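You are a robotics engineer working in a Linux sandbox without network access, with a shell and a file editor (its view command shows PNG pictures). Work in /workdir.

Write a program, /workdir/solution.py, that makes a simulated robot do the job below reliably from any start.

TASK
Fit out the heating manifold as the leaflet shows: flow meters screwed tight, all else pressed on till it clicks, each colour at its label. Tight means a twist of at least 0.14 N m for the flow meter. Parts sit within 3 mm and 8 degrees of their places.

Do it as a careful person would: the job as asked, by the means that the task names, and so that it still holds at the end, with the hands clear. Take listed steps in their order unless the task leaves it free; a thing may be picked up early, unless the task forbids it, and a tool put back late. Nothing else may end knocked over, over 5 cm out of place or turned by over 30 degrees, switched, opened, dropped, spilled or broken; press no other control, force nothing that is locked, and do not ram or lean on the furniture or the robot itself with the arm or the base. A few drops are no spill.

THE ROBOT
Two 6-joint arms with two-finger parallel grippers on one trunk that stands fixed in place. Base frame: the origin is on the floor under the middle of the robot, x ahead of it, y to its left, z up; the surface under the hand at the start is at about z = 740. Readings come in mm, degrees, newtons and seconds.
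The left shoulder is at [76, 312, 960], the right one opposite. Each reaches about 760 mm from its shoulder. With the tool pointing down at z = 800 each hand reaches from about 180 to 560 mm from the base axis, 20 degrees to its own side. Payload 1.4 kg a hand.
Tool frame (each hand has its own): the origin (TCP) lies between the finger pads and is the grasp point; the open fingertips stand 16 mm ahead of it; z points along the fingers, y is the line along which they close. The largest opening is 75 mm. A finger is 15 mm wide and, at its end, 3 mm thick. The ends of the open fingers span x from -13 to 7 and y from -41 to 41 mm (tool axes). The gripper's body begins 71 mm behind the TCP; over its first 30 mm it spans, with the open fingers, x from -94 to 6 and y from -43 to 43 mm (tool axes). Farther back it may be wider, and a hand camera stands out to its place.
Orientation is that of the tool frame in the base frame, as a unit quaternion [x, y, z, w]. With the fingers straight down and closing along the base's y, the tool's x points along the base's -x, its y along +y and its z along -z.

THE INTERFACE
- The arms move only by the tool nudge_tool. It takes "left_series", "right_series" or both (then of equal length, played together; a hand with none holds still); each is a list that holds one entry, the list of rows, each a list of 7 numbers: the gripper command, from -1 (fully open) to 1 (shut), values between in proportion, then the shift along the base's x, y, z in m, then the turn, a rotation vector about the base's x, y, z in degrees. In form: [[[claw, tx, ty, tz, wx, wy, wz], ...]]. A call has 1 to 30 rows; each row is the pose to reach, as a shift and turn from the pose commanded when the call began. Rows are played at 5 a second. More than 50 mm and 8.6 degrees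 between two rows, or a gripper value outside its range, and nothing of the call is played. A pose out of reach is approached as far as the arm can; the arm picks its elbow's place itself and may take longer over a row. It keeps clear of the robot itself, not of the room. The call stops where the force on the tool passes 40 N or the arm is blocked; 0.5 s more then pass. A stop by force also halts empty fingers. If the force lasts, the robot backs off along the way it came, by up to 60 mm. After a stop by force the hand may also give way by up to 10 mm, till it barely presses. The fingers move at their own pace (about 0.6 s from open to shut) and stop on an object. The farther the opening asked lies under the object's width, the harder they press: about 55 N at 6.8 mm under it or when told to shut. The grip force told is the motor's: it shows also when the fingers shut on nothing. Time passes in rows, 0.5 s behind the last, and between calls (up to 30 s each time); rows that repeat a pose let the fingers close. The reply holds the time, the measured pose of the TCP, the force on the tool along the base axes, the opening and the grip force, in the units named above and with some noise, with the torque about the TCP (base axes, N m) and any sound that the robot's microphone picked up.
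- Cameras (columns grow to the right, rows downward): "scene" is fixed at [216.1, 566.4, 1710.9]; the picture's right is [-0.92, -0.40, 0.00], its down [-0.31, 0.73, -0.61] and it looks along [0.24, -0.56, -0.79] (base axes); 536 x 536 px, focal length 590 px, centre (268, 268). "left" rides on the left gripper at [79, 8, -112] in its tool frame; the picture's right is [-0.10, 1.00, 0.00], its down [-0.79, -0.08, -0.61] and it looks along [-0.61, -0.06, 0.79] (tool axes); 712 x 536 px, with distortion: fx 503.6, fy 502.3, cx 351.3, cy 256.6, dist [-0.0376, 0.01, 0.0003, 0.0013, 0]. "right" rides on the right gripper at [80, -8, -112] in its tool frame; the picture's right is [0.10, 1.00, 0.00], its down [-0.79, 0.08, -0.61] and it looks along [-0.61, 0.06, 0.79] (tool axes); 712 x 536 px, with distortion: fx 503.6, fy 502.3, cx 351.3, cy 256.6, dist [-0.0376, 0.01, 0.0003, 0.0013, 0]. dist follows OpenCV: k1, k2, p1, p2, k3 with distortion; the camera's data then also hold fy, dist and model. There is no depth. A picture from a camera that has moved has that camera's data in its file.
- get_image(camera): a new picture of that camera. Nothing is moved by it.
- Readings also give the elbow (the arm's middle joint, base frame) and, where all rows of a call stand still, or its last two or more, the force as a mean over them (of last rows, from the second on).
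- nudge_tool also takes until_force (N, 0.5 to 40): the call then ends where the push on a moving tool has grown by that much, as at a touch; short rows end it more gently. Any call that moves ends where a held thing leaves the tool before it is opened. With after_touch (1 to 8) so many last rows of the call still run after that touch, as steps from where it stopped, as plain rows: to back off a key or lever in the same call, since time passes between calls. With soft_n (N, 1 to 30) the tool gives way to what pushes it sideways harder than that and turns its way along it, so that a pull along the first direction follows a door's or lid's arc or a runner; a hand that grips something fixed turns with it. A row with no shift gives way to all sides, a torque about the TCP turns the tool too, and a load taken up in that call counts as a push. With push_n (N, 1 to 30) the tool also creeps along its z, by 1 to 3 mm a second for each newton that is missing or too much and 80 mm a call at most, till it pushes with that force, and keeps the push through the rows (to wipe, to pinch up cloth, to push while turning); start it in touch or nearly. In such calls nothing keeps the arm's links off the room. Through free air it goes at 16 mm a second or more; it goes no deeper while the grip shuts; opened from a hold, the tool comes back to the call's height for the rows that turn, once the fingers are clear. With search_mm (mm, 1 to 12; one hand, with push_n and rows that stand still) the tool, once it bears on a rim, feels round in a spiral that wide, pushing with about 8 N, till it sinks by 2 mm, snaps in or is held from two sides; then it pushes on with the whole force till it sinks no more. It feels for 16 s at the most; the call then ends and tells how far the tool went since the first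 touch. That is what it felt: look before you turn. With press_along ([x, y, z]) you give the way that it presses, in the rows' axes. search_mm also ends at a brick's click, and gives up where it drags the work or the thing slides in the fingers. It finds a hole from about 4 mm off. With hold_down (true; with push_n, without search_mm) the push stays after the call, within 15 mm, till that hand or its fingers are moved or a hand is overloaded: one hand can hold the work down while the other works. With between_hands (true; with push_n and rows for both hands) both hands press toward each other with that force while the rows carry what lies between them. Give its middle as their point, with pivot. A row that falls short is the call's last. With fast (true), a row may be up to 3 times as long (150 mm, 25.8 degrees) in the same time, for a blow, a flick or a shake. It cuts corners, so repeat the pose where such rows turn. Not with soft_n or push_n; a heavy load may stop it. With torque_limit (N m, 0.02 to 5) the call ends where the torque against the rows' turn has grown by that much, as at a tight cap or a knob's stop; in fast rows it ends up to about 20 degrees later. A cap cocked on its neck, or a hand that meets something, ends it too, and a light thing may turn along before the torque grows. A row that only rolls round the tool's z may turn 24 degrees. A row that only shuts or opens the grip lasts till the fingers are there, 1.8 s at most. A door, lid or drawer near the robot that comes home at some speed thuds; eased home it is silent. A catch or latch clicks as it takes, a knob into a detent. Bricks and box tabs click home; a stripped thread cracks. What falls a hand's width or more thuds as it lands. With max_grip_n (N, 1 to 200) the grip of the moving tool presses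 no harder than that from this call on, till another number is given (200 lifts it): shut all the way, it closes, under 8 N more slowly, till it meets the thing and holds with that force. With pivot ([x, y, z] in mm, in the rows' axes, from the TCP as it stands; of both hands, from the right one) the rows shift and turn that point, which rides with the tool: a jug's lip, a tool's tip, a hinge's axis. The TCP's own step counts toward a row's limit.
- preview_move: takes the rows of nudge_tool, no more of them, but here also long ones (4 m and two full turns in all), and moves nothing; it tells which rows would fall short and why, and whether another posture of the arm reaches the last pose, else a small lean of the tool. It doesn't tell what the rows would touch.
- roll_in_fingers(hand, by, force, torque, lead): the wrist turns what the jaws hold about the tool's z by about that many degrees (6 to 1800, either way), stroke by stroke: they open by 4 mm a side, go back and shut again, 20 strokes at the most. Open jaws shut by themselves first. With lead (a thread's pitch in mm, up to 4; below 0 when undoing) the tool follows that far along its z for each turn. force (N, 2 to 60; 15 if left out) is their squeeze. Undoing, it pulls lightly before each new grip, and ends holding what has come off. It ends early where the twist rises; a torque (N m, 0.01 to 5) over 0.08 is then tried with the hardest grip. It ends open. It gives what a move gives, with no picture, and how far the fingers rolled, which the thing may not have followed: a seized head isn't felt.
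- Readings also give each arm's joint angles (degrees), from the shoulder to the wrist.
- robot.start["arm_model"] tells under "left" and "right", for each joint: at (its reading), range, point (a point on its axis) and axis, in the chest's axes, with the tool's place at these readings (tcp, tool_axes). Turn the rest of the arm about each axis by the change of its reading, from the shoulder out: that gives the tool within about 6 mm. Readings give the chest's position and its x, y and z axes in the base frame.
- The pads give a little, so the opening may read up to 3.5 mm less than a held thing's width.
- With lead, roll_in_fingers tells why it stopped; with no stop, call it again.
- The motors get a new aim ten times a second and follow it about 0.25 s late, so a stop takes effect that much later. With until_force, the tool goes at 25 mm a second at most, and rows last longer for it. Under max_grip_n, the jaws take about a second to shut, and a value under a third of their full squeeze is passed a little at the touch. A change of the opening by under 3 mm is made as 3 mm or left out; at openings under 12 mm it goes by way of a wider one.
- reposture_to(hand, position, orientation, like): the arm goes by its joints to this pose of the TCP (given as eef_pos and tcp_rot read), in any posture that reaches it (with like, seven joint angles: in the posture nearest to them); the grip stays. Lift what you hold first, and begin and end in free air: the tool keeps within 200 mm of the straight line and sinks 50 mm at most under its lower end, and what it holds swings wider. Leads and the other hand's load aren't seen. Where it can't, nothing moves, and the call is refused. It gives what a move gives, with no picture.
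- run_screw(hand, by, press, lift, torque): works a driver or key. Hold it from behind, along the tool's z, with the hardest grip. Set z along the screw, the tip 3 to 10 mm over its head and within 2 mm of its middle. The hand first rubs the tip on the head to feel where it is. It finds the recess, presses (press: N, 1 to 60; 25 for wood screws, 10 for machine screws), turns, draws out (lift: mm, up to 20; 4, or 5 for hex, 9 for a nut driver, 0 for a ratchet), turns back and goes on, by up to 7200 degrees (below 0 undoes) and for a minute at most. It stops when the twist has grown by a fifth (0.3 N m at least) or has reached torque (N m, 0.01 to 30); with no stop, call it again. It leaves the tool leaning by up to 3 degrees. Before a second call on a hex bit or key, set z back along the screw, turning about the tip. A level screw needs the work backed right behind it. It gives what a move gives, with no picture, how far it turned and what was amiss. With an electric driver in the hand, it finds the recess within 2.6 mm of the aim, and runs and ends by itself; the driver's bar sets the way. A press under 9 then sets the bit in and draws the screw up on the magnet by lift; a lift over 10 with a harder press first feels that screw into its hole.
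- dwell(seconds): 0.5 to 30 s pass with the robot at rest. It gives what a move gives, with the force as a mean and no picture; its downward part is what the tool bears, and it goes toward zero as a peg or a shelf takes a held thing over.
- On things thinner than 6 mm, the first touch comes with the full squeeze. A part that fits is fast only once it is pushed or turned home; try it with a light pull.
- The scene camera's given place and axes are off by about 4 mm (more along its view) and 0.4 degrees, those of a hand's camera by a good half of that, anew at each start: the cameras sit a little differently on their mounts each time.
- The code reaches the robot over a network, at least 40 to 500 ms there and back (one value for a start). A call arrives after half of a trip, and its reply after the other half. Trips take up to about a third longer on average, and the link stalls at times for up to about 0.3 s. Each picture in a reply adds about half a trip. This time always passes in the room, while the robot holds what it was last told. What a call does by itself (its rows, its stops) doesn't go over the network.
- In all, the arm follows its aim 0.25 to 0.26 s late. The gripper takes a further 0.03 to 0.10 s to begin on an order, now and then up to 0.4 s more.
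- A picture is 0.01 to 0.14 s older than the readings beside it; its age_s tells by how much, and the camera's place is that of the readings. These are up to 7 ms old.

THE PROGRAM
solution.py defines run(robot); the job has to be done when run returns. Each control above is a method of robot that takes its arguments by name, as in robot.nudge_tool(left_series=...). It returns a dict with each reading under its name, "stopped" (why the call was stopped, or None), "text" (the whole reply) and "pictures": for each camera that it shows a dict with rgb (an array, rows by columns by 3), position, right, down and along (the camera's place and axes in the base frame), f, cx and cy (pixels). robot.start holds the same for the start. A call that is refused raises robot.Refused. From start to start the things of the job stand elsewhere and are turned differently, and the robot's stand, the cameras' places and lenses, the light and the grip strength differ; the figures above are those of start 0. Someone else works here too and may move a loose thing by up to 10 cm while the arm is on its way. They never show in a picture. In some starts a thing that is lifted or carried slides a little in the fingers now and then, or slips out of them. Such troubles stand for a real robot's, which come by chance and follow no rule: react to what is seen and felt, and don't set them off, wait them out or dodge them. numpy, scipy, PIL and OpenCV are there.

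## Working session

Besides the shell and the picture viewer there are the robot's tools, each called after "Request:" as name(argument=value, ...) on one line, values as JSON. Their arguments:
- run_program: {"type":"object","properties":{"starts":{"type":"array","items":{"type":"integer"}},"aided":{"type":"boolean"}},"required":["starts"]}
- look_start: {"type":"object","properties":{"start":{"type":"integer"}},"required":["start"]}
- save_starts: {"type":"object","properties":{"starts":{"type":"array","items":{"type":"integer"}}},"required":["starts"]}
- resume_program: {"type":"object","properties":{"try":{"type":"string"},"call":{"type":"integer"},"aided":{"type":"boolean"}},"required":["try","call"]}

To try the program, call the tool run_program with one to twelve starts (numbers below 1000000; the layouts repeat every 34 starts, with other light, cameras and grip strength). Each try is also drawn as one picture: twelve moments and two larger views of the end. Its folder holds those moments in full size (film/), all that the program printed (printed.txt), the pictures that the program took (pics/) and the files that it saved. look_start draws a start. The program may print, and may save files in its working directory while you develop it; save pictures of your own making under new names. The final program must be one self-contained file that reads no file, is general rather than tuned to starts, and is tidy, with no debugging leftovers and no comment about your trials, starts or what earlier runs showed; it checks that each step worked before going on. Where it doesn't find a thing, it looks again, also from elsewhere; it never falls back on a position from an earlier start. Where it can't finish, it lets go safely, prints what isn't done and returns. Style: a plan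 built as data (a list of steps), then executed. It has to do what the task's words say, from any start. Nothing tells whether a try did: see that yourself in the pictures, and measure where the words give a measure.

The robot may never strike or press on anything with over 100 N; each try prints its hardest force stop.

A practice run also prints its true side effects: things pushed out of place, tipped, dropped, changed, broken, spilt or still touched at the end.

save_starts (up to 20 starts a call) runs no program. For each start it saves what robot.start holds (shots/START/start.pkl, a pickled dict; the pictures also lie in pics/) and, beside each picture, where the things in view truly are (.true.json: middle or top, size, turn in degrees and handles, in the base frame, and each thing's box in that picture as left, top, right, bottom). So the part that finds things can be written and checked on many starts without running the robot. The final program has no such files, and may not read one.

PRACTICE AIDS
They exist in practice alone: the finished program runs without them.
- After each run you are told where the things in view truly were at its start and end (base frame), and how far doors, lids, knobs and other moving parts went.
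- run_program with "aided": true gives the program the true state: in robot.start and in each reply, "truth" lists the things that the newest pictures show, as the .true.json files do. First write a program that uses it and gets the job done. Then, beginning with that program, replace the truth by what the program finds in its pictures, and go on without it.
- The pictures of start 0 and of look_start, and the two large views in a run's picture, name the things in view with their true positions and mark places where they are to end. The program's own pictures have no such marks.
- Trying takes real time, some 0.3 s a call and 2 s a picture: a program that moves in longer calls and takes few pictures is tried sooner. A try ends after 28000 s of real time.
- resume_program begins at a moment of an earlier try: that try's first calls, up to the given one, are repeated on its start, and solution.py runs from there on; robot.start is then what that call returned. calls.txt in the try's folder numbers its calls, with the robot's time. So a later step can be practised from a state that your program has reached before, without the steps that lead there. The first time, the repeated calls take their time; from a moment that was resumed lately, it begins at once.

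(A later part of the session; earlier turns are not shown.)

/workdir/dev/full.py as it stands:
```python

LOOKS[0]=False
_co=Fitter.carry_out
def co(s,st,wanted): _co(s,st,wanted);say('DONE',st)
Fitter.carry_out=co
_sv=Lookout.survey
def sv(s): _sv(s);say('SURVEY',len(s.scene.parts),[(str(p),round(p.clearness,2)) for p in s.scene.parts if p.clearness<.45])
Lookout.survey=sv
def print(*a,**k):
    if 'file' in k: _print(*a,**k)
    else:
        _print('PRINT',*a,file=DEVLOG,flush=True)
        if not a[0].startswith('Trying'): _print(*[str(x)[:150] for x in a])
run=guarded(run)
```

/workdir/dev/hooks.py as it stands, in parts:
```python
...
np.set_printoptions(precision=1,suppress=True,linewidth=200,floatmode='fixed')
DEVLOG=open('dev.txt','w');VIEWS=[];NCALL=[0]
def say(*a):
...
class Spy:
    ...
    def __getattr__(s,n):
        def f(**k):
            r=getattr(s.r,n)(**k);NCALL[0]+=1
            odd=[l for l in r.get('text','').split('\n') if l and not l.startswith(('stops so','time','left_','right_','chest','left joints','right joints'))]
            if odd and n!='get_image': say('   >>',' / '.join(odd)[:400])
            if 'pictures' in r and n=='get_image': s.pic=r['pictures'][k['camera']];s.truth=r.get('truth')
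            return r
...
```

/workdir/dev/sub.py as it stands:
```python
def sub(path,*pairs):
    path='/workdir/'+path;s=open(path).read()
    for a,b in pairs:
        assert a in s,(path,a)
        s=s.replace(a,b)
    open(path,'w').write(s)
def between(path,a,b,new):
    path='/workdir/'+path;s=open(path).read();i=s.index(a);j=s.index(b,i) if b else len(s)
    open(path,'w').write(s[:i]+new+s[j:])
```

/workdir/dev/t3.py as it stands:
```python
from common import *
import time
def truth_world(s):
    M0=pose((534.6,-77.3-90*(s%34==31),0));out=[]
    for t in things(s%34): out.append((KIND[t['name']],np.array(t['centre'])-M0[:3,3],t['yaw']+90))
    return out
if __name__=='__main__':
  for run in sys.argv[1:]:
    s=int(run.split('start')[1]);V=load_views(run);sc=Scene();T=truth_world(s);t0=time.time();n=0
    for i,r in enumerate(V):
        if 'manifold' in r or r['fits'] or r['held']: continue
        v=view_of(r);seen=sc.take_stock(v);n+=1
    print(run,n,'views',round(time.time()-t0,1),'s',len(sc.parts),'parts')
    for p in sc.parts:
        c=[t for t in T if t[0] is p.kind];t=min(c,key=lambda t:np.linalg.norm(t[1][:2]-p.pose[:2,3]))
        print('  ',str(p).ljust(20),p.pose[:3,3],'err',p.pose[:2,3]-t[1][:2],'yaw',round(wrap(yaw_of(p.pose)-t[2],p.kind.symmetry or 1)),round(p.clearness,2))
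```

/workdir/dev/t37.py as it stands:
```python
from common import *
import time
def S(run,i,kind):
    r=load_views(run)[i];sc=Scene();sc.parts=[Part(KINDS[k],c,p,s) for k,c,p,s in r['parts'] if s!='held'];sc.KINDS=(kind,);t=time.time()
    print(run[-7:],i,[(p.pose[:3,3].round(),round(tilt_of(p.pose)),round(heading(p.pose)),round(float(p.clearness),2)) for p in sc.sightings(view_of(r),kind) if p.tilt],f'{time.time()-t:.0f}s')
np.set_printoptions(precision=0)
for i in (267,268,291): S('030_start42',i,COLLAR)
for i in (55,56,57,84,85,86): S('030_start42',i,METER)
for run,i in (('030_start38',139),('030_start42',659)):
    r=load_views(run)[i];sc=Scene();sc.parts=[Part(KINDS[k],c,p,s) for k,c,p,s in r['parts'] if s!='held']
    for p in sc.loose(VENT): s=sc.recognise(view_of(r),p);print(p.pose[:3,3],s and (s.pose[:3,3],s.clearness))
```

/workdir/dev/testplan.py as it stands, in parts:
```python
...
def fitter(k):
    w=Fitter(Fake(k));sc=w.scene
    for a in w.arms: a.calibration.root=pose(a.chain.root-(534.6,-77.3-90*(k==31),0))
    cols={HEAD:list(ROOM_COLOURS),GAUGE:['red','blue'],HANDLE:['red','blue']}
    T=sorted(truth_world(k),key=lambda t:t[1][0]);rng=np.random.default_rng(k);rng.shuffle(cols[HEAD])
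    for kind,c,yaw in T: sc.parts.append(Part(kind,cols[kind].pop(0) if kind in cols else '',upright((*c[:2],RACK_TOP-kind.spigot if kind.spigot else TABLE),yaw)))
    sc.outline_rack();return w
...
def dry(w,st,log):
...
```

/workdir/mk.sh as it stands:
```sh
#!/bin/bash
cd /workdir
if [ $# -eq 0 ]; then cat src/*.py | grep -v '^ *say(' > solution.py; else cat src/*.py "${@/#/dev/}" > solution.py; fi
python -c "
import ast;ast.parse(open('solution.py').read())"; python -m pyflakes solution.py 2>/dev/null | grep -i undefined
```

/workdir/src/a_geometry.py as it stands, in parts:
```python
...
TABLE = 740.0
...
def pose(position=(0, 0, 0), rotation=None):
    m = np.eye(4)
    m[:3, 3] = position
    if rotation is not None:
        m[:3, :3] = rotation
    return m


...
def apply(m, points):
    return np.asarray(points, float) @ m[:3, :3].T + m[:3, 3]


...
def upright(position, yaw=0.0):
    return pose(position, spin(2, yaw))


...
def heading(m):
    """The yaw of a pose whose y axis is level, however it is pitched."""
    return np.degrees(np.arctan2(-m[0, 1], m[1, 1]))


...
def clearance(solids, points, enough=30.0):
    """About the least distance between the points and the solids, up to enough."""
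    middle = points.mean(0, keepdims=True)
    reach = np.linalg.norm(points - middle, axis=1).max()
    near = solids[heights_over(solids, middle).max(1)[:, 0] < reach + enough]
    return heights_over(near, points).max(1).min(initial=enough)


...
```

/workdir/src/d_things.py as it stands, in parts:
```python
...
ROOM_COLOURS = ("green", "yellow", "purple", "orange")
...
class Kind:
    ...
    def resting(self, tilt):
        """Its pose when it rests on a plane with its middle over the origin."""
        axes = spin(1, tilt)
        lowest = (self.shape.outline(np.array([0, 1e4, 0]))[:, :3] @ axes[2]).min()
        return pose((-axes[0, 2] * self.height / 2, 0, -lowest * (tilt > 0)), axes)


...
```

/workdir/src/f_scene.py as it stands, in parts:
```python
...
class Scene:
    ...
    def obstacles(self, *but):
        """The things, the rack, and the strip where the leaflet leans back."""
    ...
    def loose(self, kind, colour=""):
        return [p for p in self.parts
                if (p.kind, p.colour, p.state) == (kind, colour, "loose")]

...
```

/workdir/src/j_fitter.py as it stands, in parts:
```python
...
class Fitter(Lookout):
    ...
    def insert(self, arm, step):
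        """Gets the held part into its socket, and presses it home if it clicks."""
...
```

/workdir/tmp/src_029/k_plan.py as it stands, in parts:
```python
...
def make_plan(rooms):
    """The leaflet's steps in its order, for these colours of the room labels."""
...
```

```bash
cd /workdir/dev && cat testplan.py; cat t21.py; wc -l ../tmp/planA0.txt ../tmp/planA1.txt; head -c 1500 ../tmp/planA0.txt
```

```text
from common import *
from t3 import truth_world
import time
say=lambda *a:None
_h=open('/workdir/dev/hooks.py').read();exec(_h[_h.index('def show(c)'):_h.index('def rel')])
class Fake:
    def __init__(s,k): s.start=pickle.load(open(f'/workdir/shots/{k}/start.pkl','rb'))
def fitter(k):
    w=Fitter(Fake(k));sc=w.scene
    for a in w.arms: a.calibration.root=pose(a.chain.root-(534.6,-77.3-90*(k==31),0))
    cols={HEAD:list(ROOM_COLOURS),GAUGE:['red','blue'],HANDLE:['red','blue']}
    T=sorted(truth_world(k),key=lambda t:t[1][0]);rng=np.random.default_rng(k);rng.shuffle(cols[HEAD])
    for kind,c,yaw in T: sc.parts.append(Part(kind,cols[kind].pop(0) if kind in cols else '',upright((*c[:2],RACK_TOP-kind.spigot if kind.spigot else TABLE),yaw)))
    sc.outline_rack();return w
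def world(k): w=fitter(k);return w.arms,w.scene
def put(arm,links):
    arm.q=arm.aim=links-arm.calibration.errors(links,np.zeros(6))
def dry(w,st,log):
    sc=w.scene
    for n in range(7):
        t=time.time()
        try: c=w.choose(sc.loose(st.kind,st.colour),st.seat)
        except Trouble as e: log('  NOWAY',st,[p.pose[:2,3].round() for p in sc.loose(st.kind,st.colour)]);sc.parts.remove(sc.loose(st.kind,st.colour)[0]);return
        p=c.part;b=c.place.where;arm=c.pick.hold.arm;bad=''
        put(arm,Arm.PARKED);arm.opening=arm.gap=c.pick.hold.grip.width+14
        try:
            R=route(arm,c.pick.before(60),sc.obstacles());m=room(arm,map(arm.tool_at,R),sc.obstacles());arm.held=p;p.state='held';arm.in_hand=inverse(c.place.tool)@b;arm.opening=0;arm.gap=c.pick.hold.grip.width;put(arm,arm.links_for(c.pick.lifted(35)))
            R=route(arm,arm.tool_for(raised(b,st.kind.rim+30 if b is st.seat else 20)),sc.obstacles());m=min(m,room(arm,map(arm.tool_at,R),sc.obstacles()))
            if m<3: bad=f'TIGHT {m:.0f}'
        except Trouble as e: bad=f'ROUTE {e} {arm.held}'
        log('  ',show(c),f'{time.time()-t:.0f}s',bad)
        arm.held=None;p.state='loose';p.pose=b
        if b is st.seat: p.state='fast';return
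    log('  LOOP',st);p.pose,p.state=st.seat,'fast'
if __name__=='__main__':
  for k in map(int,sys.argv[1:]):
    w=fitter(k);print('layout',k)
    for st in make_plan(ROOM_COLOURS): dry(w,st,lambda *a:print(k,*a,flush=True))
from testplan import *
def replay(run,idx=-1):
    k=int(run.split('start')[1])%34;w=fitter(k);r=load_views(run)[idx];w.scene.parts=[Part(KINDS[n],c,p,s) for n,c,p,s in r['parts']];return w
if __name__=='__main__':
  for s in (34,47,48,56):
    w=replay(f'024_start{s}');P=make_plan(ROOM_COLOURS);sc=w.scene
    for p in sc.parts:
        if p.state=='held': p.state='fast';p.pose=P[6].seat
    print(s,[(str(p)[:9],p.pose[:3,3].round(1)) for p in sc.parts if p.kind is COLLAR],[sum(p.kind is k for p in sc.parts) for k in sc.KINDS])
    p=sc.loose(COLLAR)[0]
    for z in (None,740):
        if z: p.pose[2,3]=z
        try: print(show(w.choose([p],P[7].seat)))
        except Trouble as e: print(e)
  395 ../tmp/planA0.txt
  292 ../tmp/planA1.txt
  687 total
layout 0
0    flow meter [-52.00 347.00 747.00] t0 l g25/21 lean 18 -5>-38 w -9.7 to [-50.00  82.50] t0 4s 
0    flow meter [-113.00  336.00  747.00] t0 l g25/21 lean 26 -5>-45 w -11.3 to [-50.00  27.50] t0 2s 
0    flow meter [  9.00 357.00 747.00] t0 l g25/21 lean 34 -5>-53 w -13.7 to [-50.00 -27.50] t0 1s 
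0    flow meter [ 71.00 368.00 747.00] t0 l g25/21 lean 38 2>-60 w -19.9 to [-50.00 -82.50] t0 1s 
0    lock collar [-111.00 -254.00  740.00] t0 r g33/13 lean 22 -4>45 w -5.9 to [-50.00  82.50] t0 2s 
0    lock collar [-135.00 -103.00  740.00] t0 r g33/13 lean 18 23>53 w -5.5 to [-50.00  27.50] t0 2s 
0    lock collar [   3.00 -229.00  740.00] t0 r g33/13 lean 10 -18>68 w -4.9 to [-50.00 -27.50] t0 1s 
0    lock collar [ 148.00 -153.00  740.00] t0 r g33/13 lean 38 12>15 steep w -15.5 to [-50.00 -82.50] t0 1s 
0    green valve head [ -20.00 -305.00  740.00] t0 r g42/42 lean 42 -10>30 w -12.6 to [50.00 82.50] t0 1s 
0    yellow valve head [  48.00 -308.00  740.00] t0 r g42/42 lean 38 -9>45 w -10.5 to [50.00 27.50] t0 1s 
0    purple valve head [-201.00 -272.00  740.00] t0 r g42/42 lean 34 -14>45 w -9.8 to [ 50.00 -27.50] t0 1s 
0    orange valve head [ 217.00 -271.00  740.00] t0 r g42/42 lean 62 -7>45 w -15.8 to [-150.00   70.00] t0 3s 
0    orange valve head [-150.00   70.00  740.00] t0 r g42/42 lean 34 45>45 w -9.8 to [ 50.00 -82.50] t0 2s 
0    blue thermometer [-62.00 406.00 747.00] t0 l g40/20 lean 34 -28>-38 w -14.1 to [ 50.00 142.50] t0 1s 
0    red thermometer [-12
```

```bash
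cd /workdir/dev; cat common.py; python t37.py
```

```text
import sys,os,json,glob,pickle
sys.path.insert(0,'/workdir')
for f in sorted(glob.glob('/workdir/src/*.py')): exec(compile(open(f).read(),f,'exec'))
np.set_printoptions(precision=2,suppress=True,linewidth=190,floatmode='fixed')
def things(s):
    T={}
    for f in glob.glob(f'/workdir/shots/{s}/pics/*.true.json'):
        for t in json.load(open(f))['things']: T[(t['name'],*t['centre'])]=t
    T=list(T.values())
    M=sorted([t for t in T if t['name']=='flow meter'],key=lambda t:t['centre'][0])
    if len(M)==4:
        T=[t for t in T if t['name']!='air vent']
        for m in M[2:]: T.append(dict(name='air vent',centre=list(np.array(m['centre'])+spin(2,m['yaw'])@[-61,0,-2]),yaw=m['yaw'],foot_top_z=[747,804]))
    return T
def draw(view,items,scale=1,others=None):
    im=np.clip(view.rgb,0,255).astype(np.uint8)[...,::-1].copy()
    if scale!=1: im=cv2.resize(im,None,fx=scale,fy=scale,interpolation=cv2.INTER_CUBIC)
    for shape,where,*col in items:
        for u in view.trace(shape,where,np.zeros((0,FACES,4)) if others is None else others)[1]: cv2.circle(im,tuple((((u+.5)*scale-.5)*16).astype(int)),10 if scale==1 else 18,col[0] if col else (0,255,0),-1,cv2.LINE_AA,4)
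    return im
def crop(view,items,centre,half=42,size=300,others=None):
    u=view.project(np.array([centre],float))[0];h=half*503/np.linalg.norm(centre-view.eye);s=size/2/h
    A=np.array([[-s,0,size/2+s*u[0]],[0,-s,size/2+s*u[1]]])
    im=cv2.warpAffine(np.clip(view.rgb,0,255).astype(np.uint8)[...,::-1].copy(),A,(size,size),flags=cv2.INTER_CUBIC)
    for shape,where,*col in items:
        for p in view.trace(shape,where,np.zeros((0,FACES,4)) if others is None else others)[1]: cv2.circle(im,tuple(((A[:,:2]@p+A[:,2])*16).astype(int)),14,col[0] if col else (0,255,0),-1,cv2.LINE_AA,4)
    return im
def sheet(ims,cols,path='/workdir/tmp/a.png'):
    ims=list(ims);ims+=[np.zeros_like(ims[0])]*(-len(ims)%cols)
    cv2.imwrite(path,np.vstack([np.hstack(ims[i:i+cols]) for i in range(0,len(ims),cols)]))
def true_views(s):
    L=pickle.load(open(f'/workdir/runs/005_start{s}/log.pkl','rb'));B=pickle.load(open(f'/workdir/tmp/true_005_start{s}.pkl','rb'))
    for i,l in enumerate(L):
        if B['good'][i]<90: continue
        side=l['side'];p=l['pic'];C=pose(B['C'][i],B['R'][i]);mount=inverse(Chain(side).tool(np.delete(l['r'][side+'_joint angles'],2)))@pose(p['position'],np.c_[p['right'],p['down'],p['along']])
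        yield i,l,C,placed(finger_solids(75),C@inverse(mount))
NOTHING=np.zeros((0,FACES,4))
KIND={'flow meter':METER,'lock collar':COLLAR,'valve head':HEAD,'pipe thermometer':GAUGE,'wing handle':HANDLE,'air vent':VENT}
M0S={0:pose((534.6,-77.3,0)),1:pose((533.8,-79,0)),3:pose((535,-77,0))}
def calibrated_views(s):
    """views of dataset s in the world of my own calibration; also the world->base transform guess"""
    f=f'/workdir/tmp/calviews{s}.pkl';D=list(true_views(s))
    if not os.path.exists(f):
        sc=Scene();out={}
        for side,order in(('left',[28,26,25,18,10,30,24,35,4,23,16]),('right',[56,57,55,64,67,80,81,53,79,58,62])):
            cal=Calibration(Chain(side));c=cal.chain;R={}
            for i,l,C,F in D:
                if l['side']!=side: continue
                p=l['pic'];q=np.delete(l['r'][side+'_joint angles'],2);R[i]=(q,cal.terms(q,q-l['cmd']),inverse(c.tool(q))@pose(p['position'],np.c_[p['right'],p['down'],p['along']])),p
            for i in order:
                if i not in R: continue
                rd,p=R[i];cam=cal.camera(*rd)[0];v=View(p,cam,placed(finger_solids(75),cam@inverse(rd[2])));fit=sc.find_manifold(v,cal.doubt(*rd))
                if fit is None: print('lost',s,i);continue
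                cal.learn(*rd,inverse(fit.pose)@cam,fit.information);sc.read_labels(v,fit.pose)
            for i,(rd,p) in R.items(): out[i]=(cal.camera(*rd)[0],rd[2])
        print(sc.rooms,[{k:round(float(x),1) for k,x in v.items()} for v in sc.votes]);pickle.dump(out,open(f,'wb'))
    out=pickle.load(open(f,'rb'))
    for i,l,C,F in D: yield i,View(l['pic'],out[i][0],placed(finger_solids(75),out[i][0]@inverse(out[i][1])))
KINDS={k.name:k for k in Scene.KINDS}
def load_views(run):
    return pickle.load(open(f'/workdir/runs/{run}/views.pkl','rb'))
def view_of(r):
    p=dict(r['pic']);p['rgb']=cv2.imdecode(p['rgb'],1)
    return View(p,r['pose'],placed(finger_solids(r['gap']),r['tool']))
def label(im,t):
    cv2.putText(im,str(t),(4,16),0,.5,(0,0,0),3);cv2.putText(im,str(t),(4,16),0,.5,(255,255,255),1);return im
start42 267 [(array([ -31., -319.,  758.]), 90, -148, 0.44)] 4s
start42 268 [(array([ -29., -308.,  757.]), 90, -21, 0.54)] 4s
start42 291 [(array([ -29., -307.,  758.]), 89, -21, 0.57)] 4s
start42 55 [(array([-84., 287., 787.]), 132, -70, 0.52)] 5s
start42 56 [(array([-83., 288., 785.]), 132, -67, 0.45)] 7s
start42 57 [] 6s
start42 84 [(array([-82., 287., 785.]), 132, -67, 0.82)] 6s
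start42 85 [(array([-82., 288., 784.]), 132, -68, 0.6)] 7s
start42 86 [(array([-82., 287., 784.]), 132, -68, 0.7)] 6s
[ 79. 409. 748.] (array([ 78., 410., 747.]), np.float64(0.8217015801585725))
[137. 386. 747.] (array([132., 387., 758.]), np.float64(0.5582559830598945))
[107. 400. 746.] (array([106., 402., 746.]), np.float64(0.35800662357921853))
[ 45. 393. 749.] (array([ 36., 395., 757.]), np.float64(0.7562023209700005))
```

```bash
cd /workdir/dev; export OMP_NUM_THREADS=1 OPENBLAS_NUM_THREADS=1; (python testplan.py $(seq 0 16) > ../tmp/planB0.txt 2>&1 &  python testplan.py $(seq 17 33) > ../tmp/planB1.txt 2>&1; wait); grep -hE 'NOWAY|LOOP|ROUTE|TIGHT|Error' ../tmp/planB?.txt | cut -c1-170; wc -l ../tmp/planB?.txt
```

```text
Still running in the background as job /tmp/bash_jobs.1000/8a24c971bc75 (pid 10000).
```

```bash
cd /workdir; ls /tmp/bash_jobs.1000/8a24c971bc75; cat /tmp/bash_jobs.1000/8a24c971bc75/stdout | head -30; ps aux | grep testplan | grep -v grep | head; wc -l tmp/planB?.txt
```

```text
pid
rc
stderr
stdout
waiter
IndexError: list index out of range
  395 ../tmp/planB0.txt
  292 ../tmp/planB1.txt
  687 total
  395 tmp/planB0.txt
  292 tmp/planB1.txt
  687 total
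```

```bash
cd /workdir/tmp; tail -12 planB1.txt | cut -c1-170; tail -5 planA1.txt | cut -c1-150; for i in 0 1; do diff <(sed -E 's/ [0-9]+s ?$//' planA$i.txt) <(sed -E 's/ [0-9]+s ?$//' planB$i.txt) | grep '^[<>]' | cut -c1-140 | head -30; done
```

```text
29    flow meter [-26.00 303.00 747.00] t0 l g25/21 lean 34 -13>-53 w -13.7 to [-50.00 -27.50] t0 1s 
Traceback (most recent call last):
  File "/workdir/dev/testplan.py", line 38, in <module>
    for st in make_plan(ROOM_COLOURS): dry(w,st,lambda *a:print(k,*a,flush=True))
                                       ~~~^^^^^^^^^^^^^^^^^^^^^^^^^^^^^^^^^^^^^^^
  File "/workdir/dev/testplan.py", line 22, in dry
    try: c=w.choose(sc.loose(st.kind,st.colour),st.seat)
           ~~~~~~~~^^^^^^^^^^^^^^^^^^^^^^^^^^^^^^^^^^^^^
  File "/workdir/src/j_fitter.py", line 109, in choose
    self.confirm(parts[0])
                 ~~~~~^^^
IndexError: list index out of range
           ~~~~~~~~^^^^^^^^^^^^^^^^^^^^^^^^^^^^^^^^^^^^^
  File "/workdir/src/j_fitter.py", line 107, in choose
    self.confirm(parts[0])
                 ~~~~~^^^
IndexError: list index out of range
<   File "/workdir/src/j_fitter.py", line 107, in choose
>   File "/workdir/src/j_fitter.py", line 109, in choose
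```

```bash
cd /workdir/dev; export OMP_NUM_THREADS=1 OPENBLAS_NUM_THREADS=1; cat > t38.py <<'EOF'
from testplan import *
from t21 import replay
np.set_printoptions(precision=0)
P=make_plan(ROOM_COLOURS)
rng=np.random.default_rng(int(sys.argv[1]))
for n in range(int(sys.argv[2])):
    k=int(rng.integers(0,29));w=fitter(k);sc=w.scene;i=int(rng.choice([0,2,3,4,7,8,11,12,14,16,17]));st=P[i]
    for e in P[:i]:
        L=sc.loose(e.kind,e.colour)
        if L: L[0].pose,L[0].state=e.seat,'fast'
    L=sc.loose(st.kind,st.colour)
    if not L: continue
    p=L[0];sc.parts=[q for q in sc.parts if q not in L[1:]];tilt=rng.choice(st.kind.tilts)
    for _ in range(100):
        spot=np.r_[p.pose[:2,3]+rng.normal(0,70,2),TABLE];where=upright(spot,rng.uniform(0,360))@st.kind.resting(tilt)
        if clearance(sc.obstacles(p),apply(where,st.kind.cloud))>8 and -230<spot[0]<170 and not(spot[0]>-80 and -180<spot[1]<260): break
    p.pose=where;out=[];t=time.time()
    w.confirm=lambda p:None
    dry(w,st,lambda *a:out.append(' '.join(map(str,a))))
    bad=[o for o in out if any(x in o for x in ('NOWAY','LOOP','ROUTE','TIGHT'))]
    print(k,st.kind.name,spot[:2],'tilt',tilt,'yaw',round(heading(where)),'carries',len(out),[o.split(' w ')[1].split()[0] for o in out if ' w ' in o],f'{time.time()-t:.0f}s',[b[-60:] for b in bad],flush=True)
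EOF
(timeout 560 python testplan.py 30 31 32 33 > ../tmp/planB2.txt 2>&1; timeout 380 python t38.py 1 20 > ../tmp/r1.txt 2>&1) & timeout 550 python t38.py 2 30 > ../tmp/r2.txt 2>&1; wait; grep -hE 'NOWAY|LOOP|ROUTE|TIGHT|Error' ../tmp/planB2.txt | cut -c1-170; wc -l ../tmp/planB2.txt; cat ../tmp/r1.txt ../tmp/r2.txt | cut -c1-190
```

```text
Still running in the background as job /tmp/bash_jobs.1000/2b76f633088f (pid 10082).
```

```bash
cat /tmp/bash_jobs.1000/2b76f633088f/stdout
```

```text
90 ../tmp/planB2.txt
13 valve head [ 155. -250.] tilt 180 yaw 94 carries 3 ['-20.9', '-19.6', '-12.1'] 16s []
27 flow meter [-188.  451.] tilt 99 yaw -136 carries 2 ['-19.3', '-9.7'] 5s []
21 valve head [ -48. -257.] tilt 180 yaw 14 carries 3 ['-20.9', '-19.6', '-12.1'] 27s []
20 valve head [-177. -315.] tilt 180 yaw -53 carries 4 ['-2.6', '-20.3', '-19.8', '-12.1'] 53s []
13 flow meter [147. 312.] tilt 99 yaw -177 carries 2 ['-19.5', '-7.1'] 3s []
17 thermometer [-102.  455.] tilt 90 yaw -44 carries 4 ['-14.8', '-14.4', '-10.7', '-10.7'] 171s []
9 valve head [ -52. -300.] tilt 180 yaw -101 carries 4 ['-2.5', '-20.3', '-18.5', '-12.2'] 54s []
24 flow meter [ 98. 381.] tilt 99 yaw 68 carries 3 ['-39.8', '-19.2', '-7.1'] 19s []
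25 flow meter [-114.  293.] tilt 99 yaw -27 carries 3 ['-18.2', '-18.2', '-9.8'] 11s []
6 valve head [-221. -105.] tilt 180 yaw -54 carries 3 ['-20.3', '-19.8', '-12.1'] 26s []
20 valve head [  44. -323.] tilt 180 yaw -146 carries 4 ['-6.5', '-20.3', '-19.8', '-9.8'] 47s []
13 air vent [-52. 504.] tilt 90 yaw -107 carries 2 ['-17.0', '-6.8'] 5s []
16 valve head [ 121. -275.] tilt 90 yaw 147 carries 3 ['-14.8', '-14.3', '-12.1'] 33s []
26 lock collar [ -87. -225.] tilt 90 yaw -143 carries 2 ['-15.7', '-5.8'] 4s []
4 flow meter [-31. 290.] tilt 99 yaw -112 carries 3 ['-18.1', '-18.1', '-7.4'] 30s []
28 valve head [  31. -350.] tilt 90 yaw -78 carries 3 ['-14.7', '-14.7', '-9.8'] 26s []
1 flow meter [-195.  304.] tilt 99 yaw -62 carries 3 ['-18.2', '-18.2', '-9.8'] 24s []
0 valve head [  61. -226.] tilt 90 yaw 161 carries 1 [] 79s ['on the green valve head at circuit 1 [array([  85., -234.])]']
7 lock collar [-185. -177.] tilt 90 yaw -172 carries 3 ['-14.2', '-14.2', '-5.8'] 37s []
1 valve head [ 123. -372.] tilt 90 yaw 159 carries 2 ['-14.5', '-9.7'] 4s []
22 lock collar [-167.  -98.] tilt 90 yaw -14 carries 3 ['-14.2', '-14.2', '-5.8'] 24s []
17 lock collar [-138. -114.] tilt 90 yaw -8 carries 3 ['-15.0', '-15.0', '-5.8'] 21s []
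23 valve head [ -48. -271.] tilt 180 yaw -63 carries 4 ['-2.6', '-20.3', '-19.8', '-9.8'] 50s []
```

```bash
cd /workdir; tail -qn1 runs/027_start*/dev.txt; python - <<'EOF'
import sys;sys.path.insert(0,'dev')
from sub import *
sub('dev/hooks.py',("r=getattr(s.r,n)(**k);NCALL[0]+=1\n","r=getattr(s.r,n)(**k);NCALL[0]+=1\n            if NCALL[0]>CAP: raise SystemExit('cap')\n"),("NCALL=[0]","NCALL=[0];CAP=2600"))
EOF
./mk.sh hooks.py full.py; cat dev/sum.py; df -h /workdir | tail -1
```

```text
[1033] real time 2163.23 cpu 68.02
[582] real time 1101.78 cpu 52.59
[995] real time 2099.85 cpu 68.72
[1018] real time 2034.66 cpu 69.04
import sys,re,glob
for d in sorted(sum((glob.glob(f'/workdir/runs/{a}*') for a in sys.argv[1:]),[])):
    out=[];peck=push=carry=0;tr=[];last=None;n=0
    for l in open(d+'/dev.txt'):
        m=re.match(r'\[(\d+)\] (.*)',l)
        if not m: continue
        c,t=int(m[1]),m[2]
        if t.startswith('landed'): peck+=1
        elif t.startswith('pushed'): push+=1
        elif t.startswith('CARRY'): carry+=1
        elif t.startswith('SURVEY') and t.split()[1]!='18': tr.append(f'  [{c}] {t[:40]}')
        elif t.startswith('REVIEW'): tr.append(f'  [{c}] {t[:250]}')
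        elif t.startswith('TROUBLE'):
            t=re.sub(r'TROUBLE \w+ \w+ the (.*?) at (circuit \d|the \w+ bar)',r'\1:',t)[:110]
            if t!=last: tr.append(f'  [{c}] {t}')
            last=t
        elif '>>' in t and re.search('force|crack|thud|blocked',t) and 'left the tool' not in t: tr.append(f'  [{c}] {t.strip()[:130]}')
        elif t.startswith('DONE'):
            k=re.search('meter|collar|head|handle|vent',t.replace('thermometer','meterG'))[0][:2];k='ga' if 'thermo' in t else k
            out.append(k+(f'(c{carry})' if carry>1 else '')+(f'(k{peck}@{c})' if peck>1 else '')+(f'(p{push})' if push>1 else ''));peck=push=carry=0
    print(d.split('/')[-1],' '.join(out));print('\n'.join(tr)) if tr else 0
/dev/vda        252G  5.8G   76G   8% /
```

```bash
cd /workdir; sed -i 's/CAP=2600/CAP=1900/' dev/hooks.py; ./mk.sh hooks.py full.py; grep -c . solution.py
```

```text
1929
```

Request:
run_program(starts=[184,183,192,190])

```text
start 184: the program ran to its end; ended at 2544 s after 1036 calls; force stops 0; side effects: none; picture: runs/031_start184/film.png
truly, at the start (base frame, mm): flow meter middle [388.0, 233.0, 777.0], turned -64.0 degrees; flow meter middle [444.0, 260.0, 777.0], turned -64.0 degrees; flow meter middle [500.0, 287.0, 777.0], turned -64.0 degrees; flow meter middle [555.0, 315.0, 777.0], turned -64.0 degrees; lock collar middle [369.0, -266.0, 750.0], turned -127.0 degrees; lock collar middle [464.0, -330.0, 750.0], turned -52.0 degrees; lock collar middle [684.0, -179.0, 750.0], turned -88.0 degrees; lock collar middle [526.0, -311.0, 750.0], turned -92.0 degrees; valve head middle [581.0, -369.0, 766.0], turned -85.0 degrees; valve head middle [318.0, -375.0, 766.0], turned -73.0 degrees; valve head middle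 [768.0, -323.0, 766.0], turned -105.0 degrees; valve head middle [416.0, -412.0, 766.0], turned -86.0 degrees; pipe thermometer middle [362.0, 287.0, 759.0], turned -64.0 degrees; pipe thermometer middle [417.0, 314.0, 759.0], turned -64.0 degrees; wing handle middle [478.0, -405.0, 752.0], turned -88.0 degrees; wing handle middle [634.0, -441.0, 752.0], turned -80.0 degrees
truly, at the end (base frame, mm): flow meter middle [485.0, -50.0, 834.0], turned -94.0 degrees; flow meter middle [485.0, 5.0, 834.0], turned -94.0 degrees; flow meter middle [485.0, -160.0, 834.0], turned -153.0 degrees; flow meter middle [485.0, -105.0, 834.0], turned -131.0 degrees; lock collar middle [485.0, 5.0, 824.0], turned -90.0 degrees; lock collar middle [485.0, -105.0, 824.0], turned 23.0 degrees; lock collar middle [485.0, -160.0, 824.0], turned -134.0 degrees; lock collar middle [485.0, -50.0, 824.0], turned -40.0 degrees; valve head middle [585.0, 5.0, 864.0], turned -47.0 degrees; valve head middle [585.0, -50.0, 864.0], turned 18.0 degrees; valve head middle [585.0, -105.0, 864.0], turned -59.0 degrees; valve head middle [585.0, -160.0, 864.0], turned -26.0 degrees; pipe thermometer middle [485.0, 65.0, 817.0], turned -90.0 degrees; pipe thermometer middle [585.0, 65.0, 852.0], turned -90.0 degrees; wing handle middle [485.0, 125.0, 818.0], turned 90.0 degrees; wing handle middle [585.0, 125.0, 854.0], turned -91.0 degrees
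The manifold is fitted out.

start 183: the program ran to its end; ended at 2570 s after 1002 calls; force stops 0; side effects: none; picture: runs/031_start183/film.png
truly, at the start (base frame, mm): flow meter middle [505.0, 263.0, 777.0], turned -78.0 degrees; flow meter middle [565.0, 276.0, 777.0], turned -78.0 degrees; flow meter middle [626.0, 288.0, 777.0], turned -78.0 degrees; flow meter middle [687.0, 301.0, 777.0], turned -78.0 degrees; lock collar middle [334.0, -212.0, 750.0], turned -102.0 degrees; lock collar middle [461.0, -297.0, 750.0], turned -116.0 degrees; lock collar middle [691.0, -174.0, 750.0], turned -76.0 degrees; lock collar middle [556.0, -310.0, 750.0], turned -101.0 degrees; valve head middle [574.0, -398.0, 766.0], turned -119.0 degrees; valve head middle [344.0, -342.0, 766.0], turned -115.0 degrees; valve head middle [710.0, -273.0, 766.0], turned -104.0 degrees; valve head middle [477.0, -372.0, 766.0], turned -56.0 degrees; pipe thermometer middle [492.0, 322.0, 759.0], turned -78.0 degrees; pipe thermometer middle [553.0, 335.0, 759.0], turned -78.0 degrees; wing handle middle [403.0, -409.0, 752.0], turned -105.0 degrees; wing handle middle [496.0, -483.0, 752.0], turned -69.0 degrees
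truly, at the end (base frame, mm): flow meter middle [485.0, -50.0, 834.0], turned -123.0 degrees; flow meter middle [485.0, 5.0, 834.0], turned -123.0 degrees; flow meter middle [485.0, -105.0, 834.0], turned -138.0 degrees; flow meter middle [485.0, -160.0, 834.0], turned -153.0 degrees; lock collar middle [485.0, -50.0, 824.0], turned -64.0 degrees; lock collar middle [485.0, -105.0, 824.0], turned 12.0 degrees; lock collar middle [485.0, -160.0, 824.0], turned -106.0 degrees; lock collar middle [485.0, 5.0, 824.0], turned -57.0 degrees; valve head middle [585.0, 5.0, 864.0], turned -81.0 degrees; valve head middle [585.0, -50.0, 864.0], turned -62.0 degrees; valve head middle [585.0, -105.0, 864.0], turned -66.0 degrees; valve head middle [585.0, -160.0, 864.0], turned -3.0 degrees; pipe thermometer middle [485.0, 65.0, 817.0], turned -90.0 degrees; pipe thermometer middle [585.0, 65.0, 853.0], turned -90.0 degrees; wing handle middle [485.0, 125.0, 818.0], turned 90.0 degrees; wing handle middle [585.0, 125.0, 854.0], turned 89.0 degrees
The manifold is fitted out.

start 192: the program ran to its end; ended at 2315 s after 951 calls; force stops 0; side effects: none; picture: runs/031_start192/film.png
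truly, at the start (base frame, mm): flow meter middle [416.0, 242.0, 777.0], turned -85.0 degrees; flow meter middle [477.0, 248.0, 777.0], turned -85.0 degrees; flow meter middle [539.0, 253.0, 777.0], turned -85.0 degrees; flow meter middle [601.0, 259.0, 777.0], turned -85.0 degrees; lock collar middle [386.0, -203.0, 750.0], turned -54.0 degrees; lock collar middle [554.0, -301.0, 750.0], turned -90.0 degrees; valve head middle [569.0, -366.0, 766.0], turned -114.0 degrees; valve head middle [428.0, -401.0, 766.0], turned -121.0 degrees; valve head middle [729.0, -375.0, 766.0], turned -69.0 degrees; valve head middle [501.0, -383.0, 766.0], turned -84.0 degrees; pipe thermometer middle [410.0, 302.0, 759.0], turned -85.0 degrees; pipe thermometer middle [472.0, 307.0, 759.0], turned -85.0 degrees; wing handle middle [520.0, -503.0, 752.0], turned -102.0 degrees; wing handle middle [646.0, -475.0, 752.0], turned -123.0 degrees; air vent middle [534.0, 313.0, 775.0], turned -85.0 degrees; air vent middle [596.0, 319.0, 775.0], turned -85.0 degrees
truly, at the end (base frame, mm): flow meter middle [485.0, -50.0, 834.0], turned -122.0 degrees; flow meter middle [485.0, 5.0, 834.0], turned -114.0 degrees; flow meter middle [485.0, -160.0, 834.0], turned -145.0 degrees; lock collar middle [485.0, -50.0, 824.0], turned -10.0 degrees; lock collar middle [485.0, 5.0, 824.0], turned -51.0 degrees; lock collar middle [485.0, -160.0, 824.0], turned -92.0 degrees; valve head middle [585.0, 5.0, 864.0], turned -49.0 degrees; valve head middle [585.0, -50.0, 864.0], turned -60.0 degrees; valve head middle [585.0, -105.0, 864.0], turned -23.0 degrees; valve head middle [585.0, -160.0, 864.0], turned -32.0 degrees; pipe thermometer middle [485.0, 65.0, 817.0], turned -91.0 degrees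; pipe thermometer middle [585.0, 65.0, 853.0], turned -88.0 degrees; wing handle middle [520.0, -503.0, 752.0], turned -102.0 degrees; wing handle middle [426.0, -69.0, 747.0], turned -33.0 degrees; air vent middle [534.0, 313.0, 775.0], turned -85.0 degrees; air vent middle [595.0, 319.0, 775.0], turned -85.0 degrees
Stopped: gave up trying to press on the blue wing handle at the return bar.
Not done: press on the blue wing handle at the return bar; press on the red wing handle at the flow bar; press on the air vent at the return bar; pres

start 190: the program ran to its end; ended at 2404 s after 996 calls; force stops 0; side effects: none; picture: runs/031_start190/film.png
truly, at the start (base frame, mm): flow meter middle [360.0, 336.0, 777.0], turned -124.0 degrees; flow meter middle [412.0, 301.0, 777.0], turned -124.0 degrees; flow meter middle [463.0, 267.0, 777.0], turned -124.0 degrees; flow meter middle [515.0, 232.0, 777.0], turned -124.0 degrees; lock collar middle [356.0, -275.0, 750.0], turned -116.0 degrees; lock collar middle [495.0, -306.0, 750.0], turned -81.0 degrees; lock collar middle [549.0, -328.0, 750.0], turned -87.0 degrees; lock collar middle [667.0, -314.0, 750.0], turned -111.0 degrees; valve head middle [559.0, -388.0, 766.0], turned -92.0 degrees; valve head middle [346.0, -400.0, 766.0], turned -59.0 degrees; valve head middle [667.0, -415.0, 766.0], turned -63.0 degrees; valve head middle [456.0, -382.0, 766.0], turned -92.0 degrees; pipe thermometer middle [394.0, 386.0, 759.0], turned -124.0 degrees; pipe thermometer middle [445.0, 351.0, 759.0], turned -124.0 degrees; wing handle middle [465.0, -493.0, 752.0], turned -83.0 degrees; wing handle middle [703.0, -488.0, 752.0], turned -65.0 degrees
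truly, at the end (base frame, mm): flow meter middle [485.0, 5.0, 834.0], turned -168.0 degrees; flow meter middle [485.0, -105.0, 834.0], turned -178.0 degrees; flow meter middle [485.0, -160.0, 834.0], turned -136.0 degrees; flow meter middle [485.0, -50.0, 834.0], turned -160.0 degrees; lock collar middle [485.0, 5.0, 824.0], turned -79.0 degrees; lock collar middle [485.0, -50.0, 824.0], turned -35.0 degrees; lock collar middle [485.0, -105.0, 824.0], turned -155.0 degrees; lock collar middle [485.0, -160.0, 824.0], turned -95.0 degrees; valve head middle [585.0, 5.0, 865.0], turned -55.0 degrees; valve head middle [585.0, -50.0, 864.0], turned 9.0 degrees; valve head middle [585.0, -105.0, 864.0], turned -9.0 degrees; valve head middle [585.0, -160.0, 864.0], turned -32.0 degrees; pipe thermometer middle [485.0, 65.0, 817.0], turned -90.0 degrees; pipe thermometer middle [585.0, 65.0, 853.0], turned -90.0 degrees; wing handle middle [485.0, 125.0, 818.0], turned 90.0 degrees; wing handle middle [585.0, 125.0, 854.0], turned 89.0 degrees
The manifold is fitted out.
```

```bash
cd /workdir/dev; python sum.py 031; grep -n 'CARRY press on the blue wing' ../runs/031_start192/dev.txt | cut -c1-200
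```

```text
031_start183 me me me me(c2) co(p2) co co(p2) co(c2) he he he(p2) he ga ga ha(c2) ha(c2) ve(c2) ve(c2)
  [522] >> heard: snap / stopped in row 10 (right hand): the arm was blocked; the commanded pose is now the measured one
  [701] >> heard: snap / stopped in row 14 (right hand): the arm was blocked; the commanded pose is now the measured one
  [1000] REVIEW [] 4
031_start184 me me me me co co co co(c2) he he he(c2) he ga ga(c2) ha(c2) ha(c4)(k6@950)(p2) ve(c2) ve
  [771] red thermometer: the part has to be taken in another way
  [887] red wing handle: the fingers do not get hold of the part
  [894] red wing handle: the left arm was stopped: out of reach
  [1018] >> heard: snap / stopped in row 11 (left hand): the arm was blocked; the commanded pose is now the measured one
  [1034] REVIEW [] 4
031_start190 me me me me co co co(c2) co he he he he ga ga ha(c2) ha(c2) ve(c2) ve(c2)
  [567] lock collar: the right arm was stopped: stopped in row 5 (right hand): the held thing left the tool; the comma
  [994] REVIEW [] 4
031_start192 me me me me co co co co he(c2)(p2) he(p2) he(p2) he ga ga
  [644] green valve head: the right arm was stopped: stopped in row 6 (right hand): the held thing left the tool; the 
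  [674] >> heard: snap / stopped in row 13 (right hand): the arm was blocked; the commanded pose is now the measured one
  [704] >> heard: snap / stopped in row 11 (right hand): the arm was blocked; the commanded pose is now the measured one
  [735] >> heard: snap / stopped in row 15 (right hand): the arm was blocked; the commanded pose is now the measured one
  [837] blue wing handle: the right arm was stopped: stopped in row 27 (right hand): the held thing left the tool; the
  [862] blue wing handle: the fingers do not get hold of the part
  [940] blue wing handle: no hand can get at the part
309:[820] CARRY press on the blue wing handle at the return bar blue wing handle [ 111.0 -398.0  740.0] t0 r g55/17 lean 34 -32>135 w -22.4 to [-225.0  120.0] t0
318:[849] CARRY press on the blue wing handle at the return bar blue wing handle [-201.0 -104.0  748.0] t90 r g55/19 lean 90 32>135 w -18.2 to [-141.5   61.5] t90
325:[862] CARRY press on the blue wing handle at the return bar blue wing handle [-200.0 -107.0  749.0] t90 r g55/19 lean 90 38>135 w -18.2 to [-141.5   61.5] t90
334:[880] CARRY press on the blue wing handle at the return bar blue wing handle [-142.0   59.0  747.0] t90 r g55/19 lean 56 135>45 w -18.3 to [-150.0   70.0] t0
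341:[898] CARRY press on the blue wing handle at the return bar blue wing handle [-124.0   60.0  748.0] t90 r g55/19 lean 82 110>135 w -18.7 to [-141.5   11.5] t90
350:[921] CARRY press on the blue wing handle at the return bar blue wing handle [-142.0   11.0  747.0] t90 r g55/19 lean 56 135>45 w -18.6 to [-150.0   70.0] t0
```

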